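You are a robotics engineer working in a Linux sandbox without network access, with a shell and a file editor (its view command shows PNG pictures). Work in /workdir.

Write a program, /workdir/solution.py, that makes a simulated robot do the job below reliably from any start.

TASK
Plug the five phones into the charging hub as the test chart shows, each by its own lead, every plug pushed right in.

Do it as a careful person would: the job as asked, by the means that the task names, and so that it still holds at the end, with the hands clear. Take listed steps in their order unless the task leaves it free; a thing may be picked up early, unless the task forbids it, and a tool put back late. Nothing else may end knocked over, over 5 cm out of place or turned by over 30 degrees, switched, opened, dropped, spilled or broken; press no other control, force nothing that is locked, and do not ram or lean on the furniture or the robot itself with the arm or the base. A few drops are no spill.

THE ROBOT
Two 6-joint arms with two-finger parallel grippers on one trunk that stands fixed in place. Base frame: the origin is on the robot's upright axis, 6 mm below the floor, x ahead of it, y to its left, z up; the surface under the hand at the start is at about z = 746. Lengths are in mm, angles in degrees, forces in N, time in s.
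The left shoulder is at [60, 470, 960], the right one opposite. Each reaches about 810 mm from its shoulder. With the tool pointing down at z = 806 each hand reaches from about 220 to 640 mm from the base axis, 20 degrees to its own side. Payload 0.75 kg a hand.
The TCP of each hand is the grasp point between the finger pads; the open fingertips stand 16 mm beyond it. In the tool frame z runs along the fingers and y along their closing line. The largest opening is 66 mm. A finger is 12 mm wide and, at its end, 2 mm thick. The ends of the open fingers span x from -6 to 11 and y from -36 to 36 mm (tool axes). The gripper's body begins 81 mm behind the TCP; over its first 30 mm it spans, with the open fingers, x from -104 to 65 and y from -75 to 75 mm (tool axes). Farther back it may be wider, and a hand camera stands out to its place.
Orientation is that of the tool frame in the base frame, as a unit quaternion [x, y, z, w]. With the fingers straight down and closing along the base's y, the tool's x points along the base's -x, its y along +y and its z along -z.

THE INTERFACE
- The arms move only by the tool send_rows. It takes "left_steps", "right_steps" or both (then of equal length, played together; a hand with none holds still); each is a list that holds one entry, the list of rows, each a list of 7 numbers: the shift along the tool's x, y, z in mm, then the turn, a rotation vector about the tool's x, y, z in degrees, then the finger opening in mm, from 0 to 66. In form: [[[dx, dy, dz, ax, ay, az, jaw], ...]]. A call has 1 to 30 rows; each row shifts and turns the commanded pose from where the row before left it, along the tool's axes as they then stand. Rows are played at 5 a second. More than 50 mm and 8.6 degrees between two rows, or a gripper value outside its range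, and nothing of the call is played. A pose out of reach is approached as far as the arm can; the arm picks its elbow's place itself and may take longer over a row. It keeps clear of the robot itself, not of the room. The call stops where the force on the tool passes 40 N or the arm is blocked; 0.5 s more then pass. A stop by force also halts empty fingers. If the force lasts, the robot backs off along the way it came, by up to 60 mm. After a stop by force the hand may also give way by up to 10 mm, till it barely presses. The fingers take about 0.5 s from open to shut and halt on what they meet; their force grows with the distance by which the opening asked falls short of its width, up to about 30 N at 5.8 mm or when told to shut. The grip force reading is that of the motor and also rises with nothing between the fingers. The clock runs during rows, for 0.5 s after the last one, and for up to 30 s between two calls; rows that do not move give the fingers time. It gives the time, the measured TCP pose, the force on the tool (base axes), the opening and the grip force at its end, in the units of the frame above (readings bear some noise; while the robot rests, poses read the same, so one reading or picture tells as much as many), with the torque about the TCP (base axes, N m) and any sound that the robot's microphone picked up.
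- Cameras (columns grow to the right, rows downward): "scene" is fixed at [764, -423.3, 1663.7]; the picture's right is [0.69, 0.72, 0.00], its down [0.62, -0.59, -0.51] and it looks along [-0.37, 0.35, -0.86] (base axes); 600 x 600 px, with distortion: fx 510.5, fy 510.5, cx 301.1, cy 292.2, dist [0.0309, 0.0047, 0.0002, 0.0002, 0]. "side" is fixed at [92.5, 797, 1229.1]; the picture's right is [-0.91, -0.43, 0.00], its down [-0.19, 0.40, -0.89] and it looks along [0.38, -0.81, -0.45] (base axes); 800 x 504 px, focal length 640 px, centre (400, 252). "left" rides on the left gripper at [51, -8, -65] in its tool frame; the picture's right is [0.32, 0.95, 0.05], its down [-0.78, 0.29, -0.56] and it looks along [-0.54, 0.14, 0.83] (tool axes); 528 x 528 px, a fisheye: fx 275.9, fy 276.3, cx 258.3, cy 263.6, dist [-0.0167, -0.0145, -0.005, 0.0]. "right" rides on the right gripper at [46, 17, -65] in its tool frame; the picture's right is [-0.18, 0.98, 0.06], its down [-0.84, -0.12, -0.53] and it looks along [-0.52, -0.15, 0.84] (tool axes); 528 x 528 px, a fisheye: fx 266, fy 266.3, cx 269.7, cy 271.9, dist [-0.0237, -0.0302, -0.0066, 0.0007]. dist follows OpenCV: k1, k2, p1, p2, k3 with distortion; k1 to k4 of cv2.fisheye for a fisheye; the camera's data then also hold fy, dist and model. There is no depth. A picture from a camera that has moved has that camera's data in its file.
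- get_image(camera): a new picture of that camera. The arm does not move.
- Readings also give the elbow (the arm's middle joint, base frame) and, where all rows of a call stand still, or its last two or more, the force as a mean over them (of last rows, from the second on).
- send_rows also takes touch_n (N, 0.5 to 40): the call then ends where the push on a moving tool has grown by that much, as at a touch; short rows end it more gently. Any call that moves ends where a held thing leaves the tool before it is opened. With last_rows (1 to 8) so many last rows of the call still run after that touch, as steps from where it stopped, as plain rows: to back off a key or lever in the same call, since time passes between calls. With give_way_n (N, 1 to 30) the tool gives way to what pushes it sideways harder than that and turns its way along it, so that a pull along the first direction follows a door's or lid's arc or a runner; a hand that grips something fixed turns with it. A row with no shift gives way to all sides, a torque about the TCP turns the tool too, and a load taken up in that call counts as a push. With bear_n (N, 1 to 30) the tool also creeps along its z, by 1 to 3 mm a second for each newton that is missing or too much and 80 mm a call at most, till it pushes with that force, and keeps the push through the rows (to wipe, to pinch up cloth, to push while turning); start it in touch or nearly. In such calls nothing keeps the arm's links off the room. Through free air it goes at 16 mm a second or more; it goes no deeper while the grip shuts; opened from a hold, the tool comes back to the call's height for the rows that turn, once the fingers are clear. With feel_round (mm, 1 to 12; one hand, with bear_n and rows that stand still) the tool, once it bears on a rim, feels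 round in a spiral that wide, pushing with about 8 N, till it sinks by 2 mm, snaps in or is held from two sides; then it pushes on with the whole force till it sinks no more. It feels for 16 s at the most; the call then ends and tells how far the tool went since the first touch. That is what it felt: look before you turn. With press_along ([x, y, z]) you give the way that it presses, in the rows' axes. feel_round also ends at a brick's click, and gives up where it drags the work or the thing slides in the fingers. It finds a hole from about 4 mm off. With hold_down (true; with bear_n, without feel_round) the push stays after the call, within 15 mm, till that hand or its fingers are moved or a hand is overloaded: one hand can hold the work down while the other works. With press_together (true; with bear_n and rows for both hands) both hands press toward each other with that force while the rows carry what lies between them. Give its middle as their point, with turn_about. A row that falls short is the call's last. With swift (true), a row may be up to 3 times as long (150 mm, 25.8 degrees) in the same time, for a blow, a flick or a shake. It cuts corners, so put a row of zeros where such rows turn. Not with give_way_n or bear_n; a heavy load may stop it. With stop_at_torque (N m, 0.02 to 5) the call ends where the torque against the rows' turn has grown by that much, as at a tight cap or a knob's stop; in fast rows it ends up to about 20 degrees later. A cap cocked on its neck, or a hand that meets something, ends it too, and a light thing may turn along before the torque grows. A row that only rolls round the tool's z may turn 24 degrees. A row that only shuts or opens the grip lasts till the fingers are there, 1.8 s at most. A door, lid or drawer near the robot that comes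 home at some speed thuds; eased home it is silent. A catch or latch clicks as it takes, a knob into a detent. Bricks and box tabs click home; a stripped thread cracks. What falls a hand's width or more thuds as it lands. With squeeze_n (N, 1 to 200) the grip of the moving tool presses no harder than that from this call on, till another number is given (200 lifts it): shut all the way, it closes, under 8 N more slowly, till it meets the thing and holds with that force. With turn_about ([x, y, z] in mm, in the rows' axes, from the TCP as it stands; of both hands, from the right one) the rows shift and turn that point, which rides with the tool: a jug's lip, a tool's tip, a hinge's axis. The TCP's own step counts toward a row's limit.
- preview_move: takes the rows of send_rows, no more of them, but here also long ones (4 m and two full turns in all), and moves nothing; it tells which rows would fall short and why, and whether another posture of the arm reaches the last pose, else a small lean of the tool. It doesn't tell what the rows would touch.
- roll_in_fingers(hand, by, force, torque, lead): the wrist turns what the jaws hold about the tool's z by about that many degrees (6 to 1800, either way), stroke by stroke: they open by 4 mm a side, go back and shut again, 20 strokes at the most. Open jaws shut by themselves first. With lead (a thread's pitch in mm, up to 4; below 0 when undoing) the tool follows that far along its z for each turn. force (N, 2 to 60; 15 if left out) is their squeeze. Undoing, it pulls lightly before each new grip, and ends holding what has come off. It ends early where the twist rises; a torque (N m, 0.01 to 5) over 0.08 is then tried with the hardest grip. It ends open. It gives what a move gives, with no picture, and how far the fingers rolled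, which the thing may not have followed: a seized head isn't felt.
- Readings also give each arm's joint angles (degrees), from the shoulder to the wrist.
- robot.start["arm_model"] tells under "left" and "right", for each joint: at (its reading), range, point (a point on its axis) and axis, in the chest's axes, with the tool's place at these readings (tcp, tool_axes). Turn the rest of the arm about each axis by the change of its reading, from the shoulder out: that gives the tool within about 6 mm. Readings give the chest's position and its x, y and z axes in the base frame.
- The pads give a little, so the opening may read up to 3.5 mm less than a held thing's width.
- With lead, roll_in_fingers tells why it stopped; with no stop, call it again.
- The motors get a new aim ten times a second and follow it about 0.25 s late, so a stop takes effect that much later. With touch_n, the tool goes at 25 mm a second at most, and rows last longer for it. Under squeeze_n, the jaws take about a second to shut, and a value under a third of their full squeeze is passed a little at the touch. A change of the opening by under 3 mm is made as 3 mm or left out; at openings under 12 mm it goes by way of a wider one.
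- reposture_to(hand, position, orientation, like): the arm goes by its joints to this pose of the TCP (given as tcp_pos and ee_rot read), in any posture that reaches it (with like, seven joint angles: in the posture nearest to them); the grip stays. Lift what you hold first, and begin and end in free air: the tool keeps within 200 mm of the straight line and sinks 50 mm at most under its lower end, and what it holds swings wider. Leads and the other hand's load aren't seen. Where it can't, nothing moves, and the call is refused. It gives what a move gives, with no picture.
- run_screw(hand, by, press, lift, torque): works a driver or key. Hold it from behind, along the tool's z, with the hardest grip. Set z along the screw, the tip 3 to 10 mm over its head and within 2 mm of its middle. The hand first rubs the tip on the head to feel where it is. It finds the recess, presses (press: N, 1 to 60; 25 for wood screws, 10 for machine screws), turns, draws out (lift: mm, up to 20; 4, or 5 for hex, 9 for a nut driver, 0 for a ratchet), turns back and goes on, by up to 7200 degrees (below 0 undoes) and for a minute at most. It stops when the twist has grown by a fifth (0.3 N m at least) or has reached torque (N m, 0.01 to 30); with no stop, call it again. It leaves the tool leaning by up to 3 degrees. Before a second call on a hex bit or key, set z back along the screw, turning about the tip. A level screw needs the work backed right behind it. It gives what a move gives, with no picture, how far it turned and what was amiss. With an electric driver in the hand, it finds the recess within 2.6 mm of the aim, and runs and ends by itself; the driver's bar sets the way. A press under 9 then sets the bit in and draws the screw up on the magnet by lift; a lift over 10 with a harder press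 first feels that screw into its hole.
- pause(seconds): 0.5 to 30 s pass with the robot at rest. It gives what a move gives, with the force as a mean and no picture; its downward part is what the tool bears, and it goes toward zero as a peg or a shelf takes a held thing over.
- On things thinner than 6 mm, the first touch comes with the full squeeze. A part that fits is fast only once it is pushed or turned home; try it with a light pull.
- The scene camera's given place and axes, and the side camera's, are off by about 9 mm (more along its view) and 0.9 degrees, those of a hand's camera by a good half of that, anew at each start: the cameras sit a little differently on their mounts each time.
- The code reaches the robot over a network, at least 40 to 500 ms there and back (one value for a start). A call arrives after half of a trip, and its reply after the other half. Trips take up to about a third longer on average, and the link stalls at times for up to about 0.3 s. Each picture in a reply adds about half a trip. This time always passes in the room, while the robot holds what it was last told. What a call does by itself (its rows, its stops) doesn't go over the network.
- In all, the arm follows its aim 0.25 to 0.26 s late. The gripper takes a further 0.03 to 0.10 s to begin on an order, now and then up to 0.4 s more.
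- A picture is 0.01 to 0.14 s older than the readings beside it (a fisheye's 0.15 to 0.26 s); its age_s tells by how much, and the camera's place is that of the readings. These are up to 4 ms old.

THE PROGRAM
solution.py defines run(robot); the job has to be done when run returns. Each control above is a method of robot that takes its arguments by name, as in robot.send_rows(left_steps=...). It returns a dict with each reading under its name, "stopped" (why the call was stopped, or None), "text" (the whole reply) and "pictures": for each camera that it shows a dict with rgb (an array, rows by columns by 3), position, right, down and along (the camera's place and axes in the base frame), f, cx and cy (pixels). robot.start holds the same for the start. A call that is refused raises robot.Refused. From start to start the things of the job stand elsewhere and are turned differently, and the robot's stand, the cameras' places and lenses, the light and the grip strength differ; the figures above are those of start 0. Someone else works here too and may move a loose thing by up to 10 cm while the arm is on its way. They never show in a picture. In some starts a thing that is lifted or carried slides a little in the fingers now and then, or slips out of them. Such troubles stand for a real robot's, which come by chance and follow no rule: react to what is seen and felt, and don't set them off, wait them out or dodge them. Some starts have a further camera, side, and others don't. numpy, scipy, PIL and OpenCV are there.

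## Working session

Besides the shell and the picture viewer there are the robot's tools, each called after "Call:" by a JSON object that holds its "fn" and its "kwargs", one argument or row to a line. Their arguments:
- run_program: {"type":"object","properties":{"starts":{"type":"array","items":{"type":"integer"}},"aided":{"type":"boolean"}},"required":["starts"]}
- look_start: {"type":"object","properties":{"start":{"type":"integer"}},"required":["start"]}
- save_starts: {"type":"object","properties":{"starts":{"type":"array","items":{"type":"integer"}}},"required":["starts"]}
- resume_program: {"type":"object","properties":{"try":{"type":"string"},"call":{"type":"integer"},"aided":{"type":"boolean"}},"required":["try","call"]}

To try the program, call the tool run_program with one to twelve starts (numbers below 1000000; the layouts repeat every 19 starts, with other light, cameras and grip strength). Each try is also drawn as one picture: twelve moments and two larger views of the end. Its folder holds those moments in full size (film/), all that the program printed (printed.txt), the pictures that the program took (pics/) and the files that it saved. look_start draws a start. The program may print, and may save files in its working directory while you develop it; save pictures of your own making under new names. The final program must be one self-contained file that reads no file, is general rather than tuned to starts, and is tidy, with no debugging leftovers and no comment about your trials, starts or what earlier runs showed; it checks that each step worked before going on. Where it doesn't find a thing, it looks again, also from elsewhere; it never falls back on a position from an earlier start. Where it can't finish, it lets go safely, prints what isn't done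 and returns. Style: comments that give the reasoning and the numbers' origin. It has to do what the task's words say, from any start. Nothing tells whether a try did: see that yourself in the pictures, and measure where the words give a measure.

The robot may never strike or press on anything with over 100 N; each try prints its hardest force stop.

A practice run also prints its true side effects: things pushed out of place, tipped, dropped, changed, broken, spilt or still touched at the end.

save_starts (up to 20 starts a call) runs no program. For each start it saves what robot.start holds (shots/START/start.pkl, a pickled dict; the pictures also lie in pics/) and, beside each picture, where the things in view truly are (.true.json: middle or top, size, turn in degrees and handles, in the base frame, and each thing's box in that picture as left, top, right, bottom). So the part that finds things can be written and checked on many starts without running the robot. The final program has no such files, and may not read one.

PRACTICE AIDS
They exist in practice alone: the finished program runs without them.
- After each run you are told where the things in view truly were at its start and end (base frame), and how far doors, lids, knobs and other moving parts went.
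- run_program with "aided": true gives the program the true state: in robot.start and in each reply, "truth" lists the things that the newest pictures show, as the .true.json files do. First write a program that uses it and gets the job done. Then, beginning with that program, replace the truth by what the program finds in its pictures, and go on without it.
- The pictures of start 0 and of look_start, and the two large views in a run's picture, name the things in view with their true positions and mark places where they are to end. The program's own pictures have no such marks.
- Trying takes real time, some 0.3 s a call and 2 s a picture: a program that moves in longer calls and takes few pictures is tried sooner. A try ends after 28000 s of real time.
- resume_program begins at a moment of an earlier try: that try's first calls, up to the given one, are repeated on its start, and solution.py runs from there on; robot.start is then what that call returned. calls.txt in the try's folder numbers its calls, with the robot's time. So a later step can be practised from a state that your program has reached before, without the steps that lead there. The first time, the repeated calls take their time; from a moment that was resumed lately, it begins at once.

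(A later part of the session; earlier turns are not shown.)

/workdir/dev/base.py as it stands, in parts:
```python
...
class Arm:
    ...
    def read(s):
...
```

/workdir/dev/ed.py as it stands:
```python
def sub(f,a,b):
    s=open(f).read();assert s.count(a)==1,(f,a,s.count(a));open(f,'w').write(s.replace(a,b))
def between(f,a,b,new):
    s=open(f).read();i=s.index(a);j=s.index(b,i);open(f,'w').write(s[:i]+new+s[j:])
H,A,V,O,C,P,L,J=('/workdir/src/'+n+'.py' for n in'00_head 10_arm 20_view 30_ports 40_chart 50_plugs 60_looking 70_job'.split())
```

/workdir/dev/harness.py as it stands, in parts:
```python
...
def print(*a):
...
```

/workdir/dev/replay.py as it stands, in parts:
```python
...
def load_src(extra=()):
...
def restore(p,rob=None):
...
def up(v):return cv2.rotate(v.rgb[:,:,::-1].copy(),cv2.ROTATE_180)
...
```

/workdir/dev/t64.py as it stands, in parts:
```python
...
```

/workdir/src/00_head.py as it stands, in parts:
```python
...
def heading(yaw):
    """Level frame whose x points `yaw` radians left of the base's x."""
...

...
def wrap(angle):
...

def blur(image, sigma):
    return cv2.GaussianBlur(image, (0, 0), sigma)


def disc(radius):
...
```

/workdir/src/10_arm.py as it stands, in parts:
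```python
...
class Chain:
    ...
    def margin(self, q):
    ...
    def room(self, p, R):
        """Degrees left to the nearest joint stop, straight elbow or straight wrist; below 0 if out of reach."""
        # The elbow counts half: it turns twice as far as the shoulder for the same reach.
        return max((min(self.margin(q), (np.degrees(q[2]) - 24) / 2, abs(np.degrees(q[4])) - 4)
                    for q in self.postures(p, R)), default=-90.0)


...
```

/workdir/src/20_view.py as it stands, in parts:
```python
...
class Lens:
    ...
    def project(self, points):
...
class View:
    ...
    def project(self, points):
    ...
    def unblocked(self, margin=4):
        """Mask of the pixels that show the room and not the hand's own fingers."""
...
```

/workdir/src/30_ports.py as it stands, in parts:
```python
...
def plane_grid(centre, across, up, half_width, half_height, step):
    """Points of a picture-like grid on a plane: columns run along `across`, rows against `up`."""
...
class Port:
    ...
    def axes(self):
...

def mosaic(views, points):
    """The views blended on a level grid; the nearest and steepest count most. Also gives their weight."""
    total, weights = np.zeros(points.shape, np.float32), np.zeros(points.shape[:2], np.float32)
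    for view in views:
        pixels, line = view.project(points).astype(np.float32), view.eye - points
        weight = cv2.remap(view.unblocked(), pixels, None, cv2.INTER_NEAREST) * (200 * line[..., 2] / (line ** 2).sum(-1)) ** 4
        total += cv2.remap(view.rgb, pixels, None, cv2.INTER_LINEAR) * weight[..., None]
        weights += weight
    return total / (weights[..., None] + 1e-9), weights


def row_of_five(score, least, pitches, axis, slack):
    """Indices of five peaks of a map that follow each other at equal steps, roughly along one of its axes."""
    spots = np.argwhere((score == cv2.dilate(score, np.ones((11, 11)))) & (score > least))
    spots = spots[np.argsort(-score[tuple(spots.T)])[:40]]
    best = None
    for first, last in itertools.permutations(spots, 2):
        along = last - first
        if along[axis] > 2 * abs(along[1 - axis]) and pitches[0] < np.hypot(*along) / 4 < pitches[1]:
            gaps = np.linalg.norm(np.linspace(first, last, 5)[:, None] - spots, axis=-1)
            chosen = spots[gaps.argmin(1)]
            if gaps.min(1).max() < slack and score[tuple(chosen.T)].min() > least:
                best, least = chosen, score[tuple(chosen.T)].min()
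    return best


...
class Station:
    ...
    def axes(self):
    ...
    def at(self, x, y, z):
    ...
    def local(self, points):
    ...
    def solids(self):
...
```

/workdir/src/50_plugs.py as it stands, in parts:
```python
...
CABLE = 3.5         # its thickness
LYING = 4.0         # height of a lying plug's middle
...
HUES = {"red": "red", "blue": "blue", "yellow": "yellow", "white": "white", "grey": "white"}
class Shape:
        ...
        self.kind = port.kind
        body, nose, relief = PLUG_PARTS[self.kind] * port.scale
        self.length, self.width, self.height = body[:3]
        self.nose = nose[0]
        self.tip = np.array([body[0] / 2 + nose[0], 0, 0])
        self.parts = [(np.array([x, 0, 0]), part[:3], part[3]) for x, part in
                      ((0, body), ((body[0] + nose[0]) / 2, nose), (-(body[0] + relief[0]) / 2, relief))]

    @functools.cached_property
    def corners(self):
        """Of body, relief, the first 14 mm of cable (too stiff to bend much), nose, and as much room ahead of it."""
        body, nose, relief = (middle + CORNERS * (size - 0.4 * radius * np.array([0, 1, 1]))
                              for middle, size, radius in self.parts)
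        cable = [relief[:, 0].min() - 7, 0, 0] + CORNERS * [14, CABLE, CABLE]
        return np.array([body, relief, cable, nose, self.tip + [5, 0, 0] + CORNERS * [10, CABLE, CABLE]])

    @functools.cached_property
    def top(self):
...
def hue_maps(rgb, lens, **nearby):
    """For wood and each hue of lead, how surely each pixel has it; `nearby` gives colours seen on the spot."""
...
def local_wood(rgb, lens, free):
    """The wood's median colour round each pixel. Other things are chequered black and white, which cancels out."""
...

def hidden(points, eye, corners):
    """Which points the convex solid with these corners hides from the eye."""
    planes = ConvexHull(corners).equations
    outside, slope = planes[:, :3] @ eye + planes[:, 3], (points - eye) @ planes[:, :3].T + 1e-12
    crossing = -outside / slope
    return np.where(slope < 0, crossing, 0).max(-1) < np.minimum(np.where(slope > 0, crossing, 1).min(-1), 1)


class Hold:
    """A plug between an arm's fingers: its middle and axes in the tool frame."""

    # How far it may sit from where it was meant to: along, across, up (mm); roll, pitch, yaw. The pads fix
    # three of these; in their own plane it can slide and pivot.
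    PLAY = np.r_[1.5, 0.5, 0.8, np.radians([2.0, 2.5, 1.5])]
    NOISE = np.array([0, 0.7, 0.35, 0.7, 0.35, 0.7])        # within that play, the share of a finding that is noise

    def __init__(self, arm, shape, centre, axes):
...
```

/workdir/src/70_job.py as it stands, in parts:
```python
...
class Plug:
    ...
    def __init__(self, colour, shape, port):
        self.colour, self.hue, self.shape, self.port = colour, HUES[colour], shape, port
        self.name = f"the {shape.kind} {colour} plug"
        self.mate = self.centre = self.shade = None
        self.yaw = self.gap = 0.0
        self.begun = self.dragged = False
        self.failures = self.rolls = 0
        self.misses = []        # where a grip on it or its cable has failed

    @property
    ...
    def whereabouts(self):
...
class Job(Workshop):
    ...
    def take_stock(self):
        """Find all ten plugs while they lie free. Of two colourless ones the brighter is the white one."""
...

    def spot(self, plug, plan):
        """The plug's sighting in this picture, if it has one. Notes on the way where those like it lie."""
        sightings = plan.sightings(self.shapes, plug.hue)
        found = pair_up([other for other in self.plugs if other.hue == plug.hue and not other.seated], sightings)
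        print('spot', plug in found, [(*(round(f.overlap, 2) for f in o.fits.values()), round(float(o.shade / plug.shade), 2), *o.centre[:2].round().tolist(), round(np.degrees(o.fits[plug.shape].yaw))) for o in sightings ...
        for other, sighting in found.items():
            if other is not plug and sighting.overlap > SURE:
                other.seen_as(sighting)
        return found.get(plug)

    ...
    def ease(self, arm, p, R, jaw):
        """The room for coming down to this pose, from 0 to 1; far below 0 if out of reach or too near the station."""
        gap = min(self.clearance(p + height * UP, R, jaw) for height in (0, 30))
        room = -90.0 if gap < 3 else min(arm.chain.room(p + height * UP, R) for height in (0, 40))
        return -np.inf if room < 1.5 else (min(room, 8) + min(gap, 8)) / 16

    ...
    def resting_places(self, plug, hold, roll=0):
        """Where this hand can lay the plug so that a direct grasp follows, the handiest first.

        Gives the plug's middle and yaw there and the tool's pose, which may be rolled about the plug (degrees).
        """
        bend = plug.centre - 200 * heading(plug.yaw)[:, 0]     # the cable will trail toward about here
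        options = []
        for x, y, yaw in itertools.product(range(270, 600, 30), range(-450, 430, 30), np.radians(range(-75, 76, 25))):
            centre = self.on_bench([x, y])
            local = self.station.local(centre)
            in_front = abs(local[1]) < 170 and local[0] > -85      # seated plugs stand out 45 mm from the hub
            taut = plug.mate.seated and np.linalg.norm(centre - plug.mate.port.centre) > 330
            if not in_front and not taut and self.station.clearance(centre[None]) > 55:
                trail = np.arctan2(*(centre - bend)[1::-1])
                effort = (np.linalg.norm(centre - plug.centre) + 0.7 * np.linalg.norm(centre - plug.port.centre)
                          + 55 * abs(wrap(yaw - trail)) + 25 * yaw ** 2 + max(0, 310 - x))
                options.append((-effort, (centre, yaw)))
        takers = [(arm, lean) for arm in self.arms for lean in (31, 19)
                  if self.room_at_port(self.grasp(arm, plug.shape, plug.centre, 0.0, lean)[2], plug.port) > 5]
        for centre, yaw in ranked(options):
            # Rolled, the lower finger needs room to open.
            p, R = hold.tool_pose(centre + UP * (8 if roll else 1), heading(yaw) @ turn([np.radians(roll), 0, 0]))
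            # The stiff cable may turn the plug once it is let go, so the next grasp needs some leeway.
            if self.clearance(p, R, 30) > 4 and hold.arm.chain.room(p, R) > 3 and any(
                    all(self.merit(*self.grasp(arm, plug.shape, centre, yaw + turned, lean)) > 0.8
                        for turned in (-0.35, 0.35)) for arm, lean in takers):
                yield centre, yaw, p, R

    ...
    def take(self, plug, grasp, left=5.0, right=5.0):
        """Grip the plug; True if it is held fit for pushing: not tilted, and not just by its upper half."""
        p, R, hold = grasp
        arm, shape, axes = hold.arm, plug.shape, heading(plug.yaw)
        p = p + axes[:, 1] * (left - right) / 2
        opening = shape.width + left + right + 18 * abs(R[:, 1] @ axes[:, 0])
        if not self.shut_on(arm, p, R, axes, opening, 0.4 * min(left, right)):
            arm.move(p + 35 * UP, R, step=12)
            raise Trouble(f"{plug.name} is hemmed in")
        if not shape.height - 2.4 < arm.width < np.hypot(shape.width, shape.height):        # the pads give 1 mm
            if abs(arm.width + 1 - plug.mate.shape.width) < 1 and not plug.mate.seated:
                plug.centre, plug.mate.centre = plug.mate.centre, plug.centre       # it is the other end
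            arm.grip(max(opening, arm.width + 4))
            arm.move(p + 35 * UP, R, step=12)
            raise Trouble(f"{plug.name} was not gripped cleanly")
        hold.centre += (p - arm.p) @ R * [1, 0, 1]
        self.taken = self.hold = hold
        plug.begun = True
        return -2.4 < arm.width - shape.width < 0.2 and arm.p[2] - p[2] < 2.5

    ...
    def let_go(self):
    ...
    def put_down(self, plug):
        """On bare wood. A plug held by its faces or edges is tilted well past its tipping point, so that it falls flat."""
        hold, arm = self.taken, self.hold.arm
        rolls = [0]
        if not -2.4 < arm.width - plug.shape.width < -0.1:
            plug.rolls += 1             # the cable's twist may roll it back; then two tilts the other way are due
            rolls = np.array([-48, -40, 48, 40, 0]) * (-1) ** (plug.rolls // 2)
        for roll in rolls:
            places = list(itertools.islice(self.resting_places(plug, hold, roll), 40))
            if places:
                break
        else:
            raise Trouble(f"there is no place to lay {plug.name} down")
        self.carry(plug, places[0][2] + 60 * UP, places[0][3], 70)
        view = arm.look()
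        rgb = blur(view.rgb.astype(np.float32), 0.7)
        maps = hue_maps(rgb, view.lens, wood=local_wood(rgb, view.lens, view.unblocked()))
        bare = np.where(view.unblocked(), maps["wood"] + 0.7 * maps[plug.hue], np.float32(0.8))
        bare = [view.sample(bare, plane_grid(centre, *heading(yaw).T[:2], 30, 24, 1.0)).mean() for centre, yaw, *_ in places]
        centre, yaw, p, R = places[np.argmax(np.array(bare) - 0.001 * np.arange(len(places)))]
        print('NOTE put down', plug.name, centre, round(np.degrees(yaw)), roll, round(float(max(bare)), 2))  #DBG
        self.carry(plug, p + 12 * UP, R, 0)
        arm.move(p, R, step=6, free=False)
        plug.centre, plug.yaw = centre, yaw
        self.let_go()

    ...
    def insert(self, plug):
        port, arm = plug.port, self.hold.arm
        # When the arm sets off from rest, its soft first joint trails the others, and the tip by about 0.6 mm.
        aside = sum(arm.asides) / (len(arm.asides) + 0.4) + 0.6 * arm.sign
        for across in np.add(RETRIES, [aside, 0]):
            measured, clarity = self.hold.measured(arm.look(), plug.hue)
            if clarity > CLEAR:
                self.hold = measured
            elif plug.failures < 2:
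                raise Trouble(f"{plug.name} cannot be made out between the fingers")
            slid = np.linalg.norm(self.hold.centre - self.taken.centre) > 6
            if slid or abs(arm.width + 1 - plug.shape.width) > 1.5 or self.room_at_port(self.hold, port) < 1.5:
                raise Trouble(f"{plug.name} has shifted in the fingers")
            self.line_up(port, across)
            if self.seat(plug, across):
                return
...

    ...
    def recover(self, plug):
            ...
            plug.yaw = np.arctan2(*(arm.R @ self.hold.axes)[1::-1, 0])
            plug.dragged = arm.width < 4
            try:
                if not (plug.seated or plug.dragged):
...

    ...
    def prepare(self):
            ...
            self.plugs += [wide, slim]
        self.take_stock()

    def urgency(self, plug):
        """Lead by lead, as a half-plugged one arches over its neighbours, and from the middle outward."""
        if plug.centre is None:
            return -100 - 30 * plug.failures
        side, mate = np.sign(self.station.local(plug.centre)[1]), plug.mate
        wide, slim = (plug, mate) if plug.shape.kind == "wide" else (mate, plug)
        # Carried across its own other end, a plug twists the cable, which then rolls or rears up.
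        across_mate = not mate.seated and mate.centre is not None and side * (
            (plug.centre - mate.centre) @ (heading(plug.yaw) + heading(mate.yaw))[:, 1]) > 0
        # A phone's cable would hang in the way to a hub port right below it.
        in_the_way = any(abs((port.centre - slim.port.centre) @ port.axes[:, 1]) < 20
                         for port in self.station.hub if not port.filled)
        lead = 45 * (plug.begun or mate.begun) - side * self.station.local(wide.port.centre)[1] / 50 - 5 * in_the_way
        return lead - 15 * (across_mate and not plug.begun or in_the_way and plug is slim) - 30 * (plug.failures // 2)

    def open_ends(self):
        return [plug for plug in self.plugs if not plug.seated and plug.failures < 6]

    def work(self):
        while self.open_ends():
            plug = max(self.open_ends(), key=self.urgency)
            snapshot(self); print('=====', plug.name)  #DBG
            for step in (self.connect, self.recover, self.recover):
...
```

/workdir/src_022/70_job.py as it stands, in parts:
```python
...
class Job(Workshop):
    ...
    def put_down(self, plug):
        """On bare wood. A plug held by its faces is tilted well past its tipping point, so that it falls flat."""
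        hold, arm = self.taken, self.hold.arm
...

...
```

View /workdir/v/a.png

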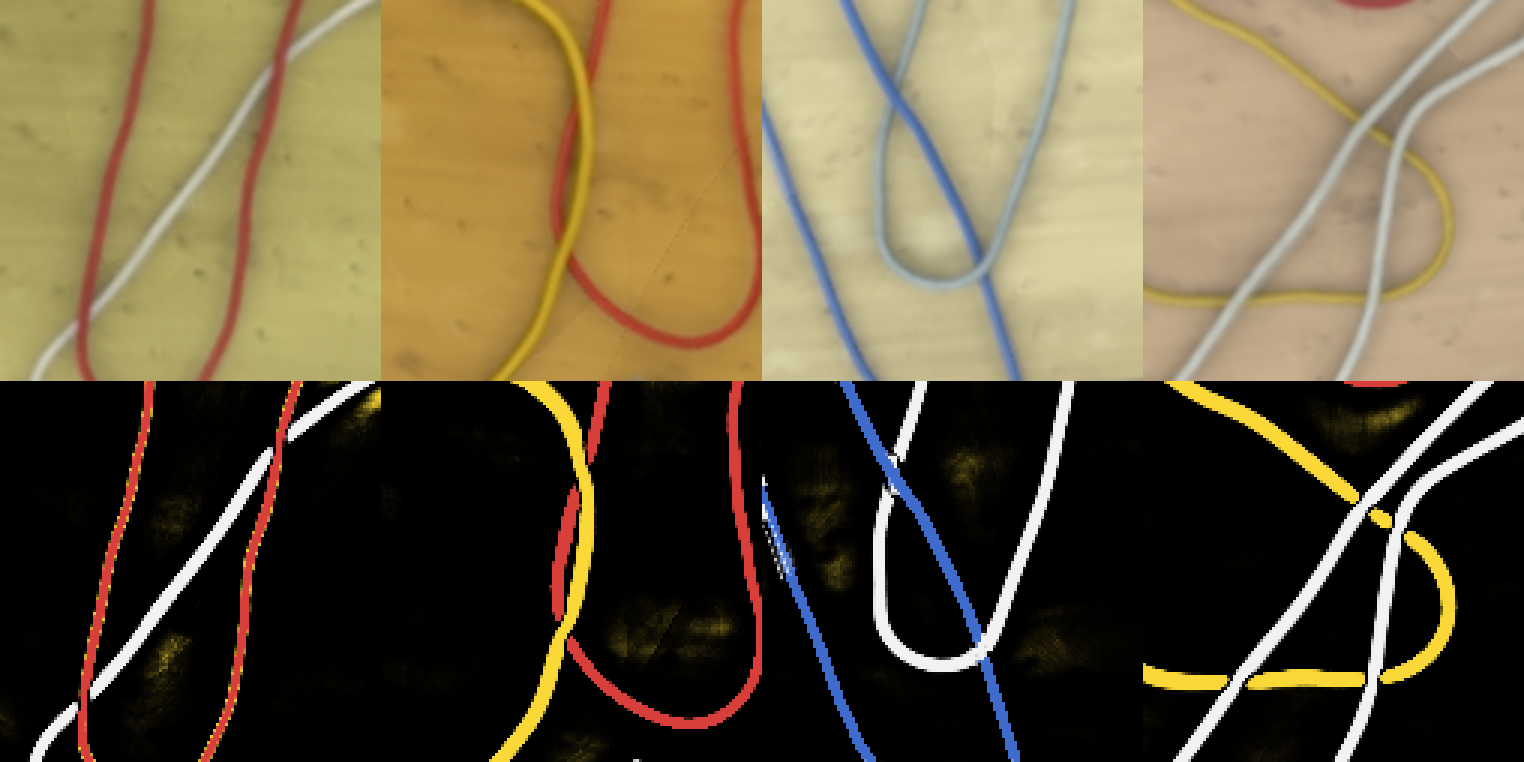

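```bash
cd /workdir/dev && python3 - <<'EOT'
from ed import *
sub(P,'''def hidden(points, eye, corners):''','''def crossings(views, centre):
    """(upper hue, lower hue, place) wherever one hand's pictures show a cable cut in two by another."""
    lens, points = views[0].lens, plane_grid(centre, -np.eye(3)[1], np.eye(3)[0], 330, 280, 1.0)
    rgb, weight = mosaic(views, points)
    maps = hue_maps(rgb, lens, wood=local_wood(rgb, lens, weight > 0))
    on_wood, pieces = cv2.blur(maps["wood"], (41, 41)) > 0.45, {}
    for hue in HUES.values():
        _, labels, sizes, _ = cv2.connectedComponentsWithStats((blur(maps[hue], 1.0) * on_wood > 0.5).astype(np.uint8))
        pieces[hue] = [np.uint8(labels == k) for k in np.flatnonzero(sizes[:, cv2.CC_STAT_AREA] > 20 * CABLE)[1:]]
    for upper, lower in itertools.permutations(pieces, 2):
        between = sum(cv2.dilate(piece, disc(8)) for piece in pieces[lower]) > 1
        for piece in pieces[upper]:
            for column, row in cv2.connectedComponentsWithStats(piece * between)[3][1:].astype(int):
                yield upper, lower, points[row, column]


def hidden(points, eye, corners):''')
sub(A,'''        """Degrees left to the nearest joint stop, straight elbow or straight wrist; below 0 if out of reach."""
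        # The elbow counts half: it turns twice as far as the shoulder for the same reach.
        return max((min(self.margin(q), (np.degrees(q[2]) - 24) / 2, abs(np.degrees(q[4])) - 4)
''','''        """Degrees left to a joint's stop, a straight elbow or wrist, or the trunk; below 0 if out of reach."""
        # preview_move shows that the hand keeps off the trunk while its root is 222 mm ahead; 3 mm count as a degree.
        trunk = (p[0] - 130 * R[0, 2] - 222) / 3
        # The elbow counts half: it turns twice as far as the shoulder for the same reach.
        return max((min(self.margin(q), (np.degrees(q[2]) - 24) / 2, abs(np.degrees(q[4])) - 4, trunk)
''')
sub(P,'''    @functools.cached_property
    def corners(self):''','''    def square_in(self, arm):
        """Whether the fingers' opening is that of a grip on the two narrow sides. The pads give 1 mm."""
        return abs(arm.width + 1 - self.width) < 0.5

    @functools.cached_property
    def corners(self):''')
sub(J,'''        self.begun = self.dragged = False
        self.failures = self.rolls = 0
        self.misses = []        # where a grip on it or its cable has failed
''','''        self.begun = self.dragged = self.unruly = False
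        self.failures = self.rolls = 0
        self.misses = []                        # where a grip on it or its cable has failed
        self.under = collections.Counter()      # by how many crossings its lead lies under that of another plug
''')
sub(J,'''    def spot(self, plug, plan):''','''    def note_crossings(self):
        for arm in self.arms:
            views = [view for view in self.bench.views if view.side == arm.side]
            for *hues, place in crossings(views, self.station.at(50, 330 * arm.sign, LYING)):
                upper, lower = (min((plug for plug in self.plugs if plug.hue == hue),
                                    key=lambda plug: np.linalg.norm(plug.whereabouts() - place)) for hue in hues)
                print('NOTE crossing', upper.colour, 'over', lower.colour, place)  #DBG
                for high, low in itertools.product((upper, upper.mate), (lower, lower.mate)):
                    low.under[high] += 1
                    high.under[low] -= 1

    def spot(self, plug, plan):''')
sub(J,'''        self.take_stock()
''','''        self.take_stock()
        self.note_crossings()
''')
between(J,'''    def urgency(self, plug):''','''    def open_ends''','''    def urgency(self, plug):
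        """Of the lead, then of this end of it.

        Lead by lead, as a half-plugged one arches over its neighbours; the uppermost first, as one lifted from
        under another gets hooked in it; and else from the middle outward.
        """
        if plug.centre is None:
            return -100 - 30 * plug.failures, 0
        side, mate = np.sign(self.station.local(plug.centre)[1]), plug.mate
        wide, slim = (plug, mate) if plug.shape.kind == "wide" else (mate, plug)
        covered = any(count > 0 and not other.seated for other, count in plug.under.items())
        lead = 45 * (plug.begun or mate.begun) - 12 * covered - side * self.station.local(wide.port.centre)[1] / 50
        # Carried across its own other end, a plug twists the cable, which then rolls or rears up.
        across_mate = not mate.seated and mate.centre is not None and side * (
            (plug.centre - mate.centre) @ (heading(plug.yaw) + heading(mate.yaw))[:, 1]) > 0
        # A phone's cable would hang in the way to a hub port right below it.
        in_the_way = any(abs((port.centre - slim.port.centre) @ port.axes[:, 1]) < 20
                         for port in self.station.hub if not port.filled)
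        return (lead - 5 * in_the_way - 30 * (plug.failures // 2),
                -int(across_mate and not plug.begun) - 2 * (in_the_way and plug is slim))

''')
sub(J,"plug.failures < 6]","plug.failures < 8]")
sub(J,'''        bend = plug.centre - 200 * heading(plug.yaw)[:, 0]     # the cable will trail toward about here
        options = []
''','''        # The cable will trail toward `bend`. Pushed back on itself it rears up and twists the plug; a plug that has
        # given trouble is therefore drawn well away from its other end.
        mate, options = plug.mate, []
        bend, length, care = plug.centre - 200 * heading(plug.yaw)[:, 0], 200, 1
        if plug.unruly and mate.centre is not None:
            end = mate.port if mate.seated else mate
            bend, length, care = end.centre - 100 * heading(end.yaw)[:, 0], 300, 4
''')
sub(J,"taut = plug.mate.seated and np.linalg.norm(centre - plug.mate.port.centre) > 330","taut = mate.seated and np.linalg.norm(centre - mate.port.centre) > 330")
sub(J,'''                trail = np.arctan2(*(centre - bend)[1::-1])
                effort = (np.linalg.norm(centre - plug.centre) + 0.7 * np.linalg.norm(centre - plug.port.centre)
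                          + 55 * abs(wrap(yaw - trail)) + 25 * yaw ** 2 + max(0, 310 - x))
''','''                trail = centre - bend
                buckle = 55 * abs(wrap(yaw - np.arctan2(trail[1], trail[0]))) + max(0, length - np.linalg.norm(trail))
                effort = (np.linalg.norm(centre - plug.centre) + 0.7 * np.linalg.norm(centre - plug.port.centre)
                          + care * buckle + 25 * yaw ** 2)
''')
sub(J,"range(270, 600, 30), range(-450, 430, 30)","range(290, 600, 30), range(-450, 460, 30)")
sub(J,'''        if not shape.height - 2.4 < arm.width < np.hypot(shape.width, shape.height):        # the pads give 1 mm
            if abs(arm.width + 1 - plug.mate.shape.width) < 1 and not plug.mate.seated:
                plug.centre, plug.mate.centre = plug.mate.centre, plug.centre       # it is the other end
''','''        other_end = plug.mate.shape.square_in(arm) and not plug.mate.seated
        if other_end or not shape.height - 2.4 < arm.width < np.hypot(shape.width, shape.height):
            if other_end:
                plug.centre, plug.mate.centre = plug.mate.centre, plug.centre
''')
sub(J,"        return -2.4 < arm.width - shape.width < 0.2 and arm.p[2] - p[2] < 2.5","        return shape.square_in(arm) and arm.p[2] - p[2] < 2.5")
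sub(J,'''        """On bare wood. A plug held by its faces or edges is tilted well past its tipping point, so that it falls flat."""''','''        """On bare wood. A plug held by its faces is tilted well past its tipping point, so that it falls flat."""''')
sub(J,"        if not -2.4 < arm.width - plug.shape.width < -0.1:","        if arm.width < plug.shape.width - 1.5:")
sub(J,'''        plug.centre, plug.yaw = centre, yaw
        self.let_go()''','''        plug.centre, plug.yaw, plug.unruly = centre, yaw, True      # should it have to be laid down once more
        self.let_go()''')
sub(J,"            plug.dragged = arm.width < 4\n","            plug.dragged, plug.unruly = arm.width < 4, True\n")
sub(J,"if slid or abs(arm.width + 1 - plug.shape.width) > 1.5 or self","if slid or not plug.shape.square_in(arm) or self")
sub(J,"for height in (0, 30))\n        room","for height in (0, 30, 60))\n        room")
EOT
cat > t67.py <<'EOT'
from replay import *
import time
S=load_src()
for f in sorted(glob.glob('/tmp/j_*.pkl')):
    w=restore(f);t=time.time()
    print(f,[(a,b,*p[:2].round().tolist()) for arm in w.arms for a,b,p in S.crossings([v for v in w.bench.views if v.side==arm.side],w.station.at(50,330*arm.sign,4))],round(time.time()-t,1))
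EOT
python3 t67.py
```

```text
/tmp/j_018_start4.pkl [('yellow', 'white', 712.0, -227.0), ('yellow', 'white', 677.0, -224.0), ('yellow', 'white', 611.0, -250.0), ('yellow', 'white', 552.0, -246.0), ('yellow', 'white', 587.0, -219.0), ('yellow', 'white', 566.0, -214.0), ('yellow', 'white', 558.0, -217.0), ('white', 'yellow', 574.0, -210.0), ('white', 'yellow', 548.0, -224.0)] 1.8
/tmp/j_018_start6.pkl [('red', 'white', 521.0, 255.0), ('red', 'white', 436.0, 320.0), ('blue', 'white', 515.0, -308.0), ('blue', 'white', 503.0, -300.0), ('white', 'blue', 513.0, -300.0), ('white', 'blue', 508.0, -307.0)] 1.7
/tmp/j_018_start8.pkl [('yellow', 'red', 497.0, 200.0), ('yellow', 'red', 445.0, 207.0)] 1.7
/tmp/j_021_start29.pkl [('blue', 'white', 395.0, -280.0), ('yellow', 'white', 745.0, -78.0), ('white', 'blue', 337.0, -309.0), ('white', 'yellow', 695.0, -138.0)] 1.8
/tmp/j_029_start31.pkl [('yellow', 'white', 310.0, 457.0), ('yellow', 'white', 636.0, -225.0), ('yellow', 'white', 612.0, -223.0), ('yellow', 'white', 613.0, -254.0), ('yellow', 'white', 572.0, -251.0), ('white', 'yellow', 556.0, -238.0)] 1.7
/tmp/j_033_start57.pkl [('white', 'yellow', 284.0, 269.0), ('white', 'yellow', 283.0, 314.0), ('white', 'yellow', 411.0, 385.0), ('yellow', 'white', 729.0, -181.0), ('yellow', 'white', 714.0, -182.0), ('white', 'yellow', 729.0, -192.0), ('white', 'yellow', 616.0, -182.0), ('white', 'yellow', 572.0, -230.0)] 1.7
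```

```bash
cd /workdir/dev && grep -n "def crossings" -A 18 ../src/50_plugs.py && grep -n "note_crossings\|unruly" ../src/70_job.py
```

```text
224:def crossings(views, centre):
225-    """(upper hue, lower hue, place) wherever one hand's pictures show a cable cut in two by another."""
226-    lens, points = views[0].lens, plane_grid(centre, -np.eye(3)[1], np.eye(3)[0], 330, 280, 1.0)
227-    rgb, weight = mosaic(views, points)
228-    maps = hue_maps(rgb, lens, wood=local_wood(rgb, lens, weight > 0))
229-    on_wood, pieces = cv2.blur(maps["wood"], (41, 41)) > 0.45, {}
230-    for hue in HUES.values():
231-        _, labels, sizes, _ = cv2.connectedComponentsWithStats((blur(maps[hue], 1.0) * on_wood > 0.5).astype(np.uint8))
232-        pieces[hue] = [np.uint8(labels == k) for k in np.flatnonzero(sizes[:, cv2.CC_STAT_AREA] > 20 * CABLE)[1:]]
233-    for upper, lower in itertools.permutations(pieces, 2):
234-        between = sum(cv2.dilate(piece, disc(8)) for piece in pieces[lower]) > 1
235-        for piece in pieces[upper]:
236-            for column, row in cv2.connectedComponentsWithStats(piece * between)[3][1:].astype(int):
237-                yield upper, lower, points[row, column]
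238-
239-
240-def hidden(points, eye, corners):
241-    """Which points the convex solid with these corners hides from the eye."""
242-    planes = ConvexHull(corners).equations
22:        self.begun = self.dragged = self.unruly = False
130:    def note_crossings(self):
238:        if plug.unruly and mate.centre is not None:
467:        plug.centre, plug.yaw, plug.unruly = centre, yaw, True      # should it have to be laid down once more
606:            plug.dragged, plug.unruly = arm.width < 4, True
657:        self.note_crossings()
```

```bash
cd /workdir/dev && python3 - <<'EOT'
from ed import *
s=open(P).read();i=s.index('def hidden(');j=s.index('class Hold:');hid=s[i:j];open(P,'w').write(s[:i]+s[j:])
sub(H,"def blur(image, sigma):",hid+"def blur(image, sigma):")
between(O,"def mosaic(views, points):","def row_of_five",'''def mosaic(views, points, solids=()):
    """The views blended on a level grid; the nearest and steepest count most. Also gives their weight."""
    total, weights = np.zeros(points.shape, np.float32), np.zeros(points.shape[:2], np.float32)
    for view in views:
        pixels, line = view.project(points).astype(np.float32), view.eye - points
        weight = (200 * line[..., 2] / (line ** 2).sum(-1)) ** 4
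        weight *= cv2.remap(view.unblocked(), pixels, None, cv2.INTER_NEAREST)
        for corners in solids:
            weight *= cv2.resize(1.0 - hidden(points[::4, ::4], view.eye, corners), weight.shape[::-1])
        total += cv2.remap(view.rgb, pixels, None, cv2.INTER_LINEAR) * weight[..., None]
        weights += weight
    return total / (weights[..., None] + 1e-9), weights


''')
between(P,"def crossings(views, centre):","class Hold:",'''def crossings(views, centre, solids):
    """(upper hue, lower hue, place) wherever one hand's pictures show a cable cut in two by another."""
    lens, points = views[0].lens, plane_grid(centre, -np.eye(3)[1], np.eye(3)[0], 330, 280, 1.0)
    rgb, weight = mosaic(views, points, solids)
    maps = hue_maps(rgb, lens, wood=local_wood(rgb, lens, weight > 0))
    on_wood, pieces = cv2.blur(maps["wood"] * (weight > 0.05), (41, 41)) > 0.55, {}
    for hue in HUES.values():
        _, labels, boxes, _ = cv2.connectedComponentsWithStats(np.uint8(blur(maps[hue], 1.0) * on_wood > 0.6))
        long = (np.hypot(boxes[:, 2], boxes[:, 3]) > 25) & (boxes[:, cv2.CC_STAT_AREA] > 20 * CABLE)
        pieces[hue] = [np.uint8(labels == k) for k in np.flatnonzero(long)[1:]]
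    for upper, lower in itertools.permutations(pieces, 2):
        between = sum(cv2.dilate(piece, disc(11)) for piece in pieces[lower]) > 1
        for piece in pieces[upper]:
            for column, row in cv2.connectedComponentsWithStats(piece * between)[3][1:].astype(int):
                yield upper, lower, points[row, column]


''')
sub(J,"crossings(views, self.station.at(50, 330 * arm.sign, LYING)):","crossings(views, self.station.at(50, 330 * arm.sign, LYING), self.station.solids()):")
EOT
sed -i 's/330\*arm.sign,4))\]/330*arm.sign,4),w.station.solids())]/' t67.py; ls /tmp/j_* || python3 t64.py; python3 t67.py
```

```text
/tmp/j_018_start4.pkl
/tmp/j_018_start6.pkl
/tmp/j_018_start8.pkl
/tmp/j_021_start29.pkl
/tmp/j_029_start31.pkl
/tmp/j_033_start57.pkl
/tmp/j_018_start4.pkl [] 2.5
/tmp/j_018_start6.pkl [('red', 'white', 521.0, 255.0), ('red', 'white', 437.0, 320.0)] 2.3
/tmp/j_018_start8.pkl [('yellow', 'red', 497.0, 200.0), ('yellow', 'red', 445.0, 206.0)] 2.3
/tmp/j_021_start29.pkl [('blue', 'white', 395.0, -281.0), ('white', 'blue', 337.0, -309.0)] 2.3
/tmp/j_029_start31.pkl [] 2.6
/tmp/j_033_start57.pkl [('white', 'yellow', 284.0, 269.0), ('white', 'yellow', 282.0, 314.0)] 2.7
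```

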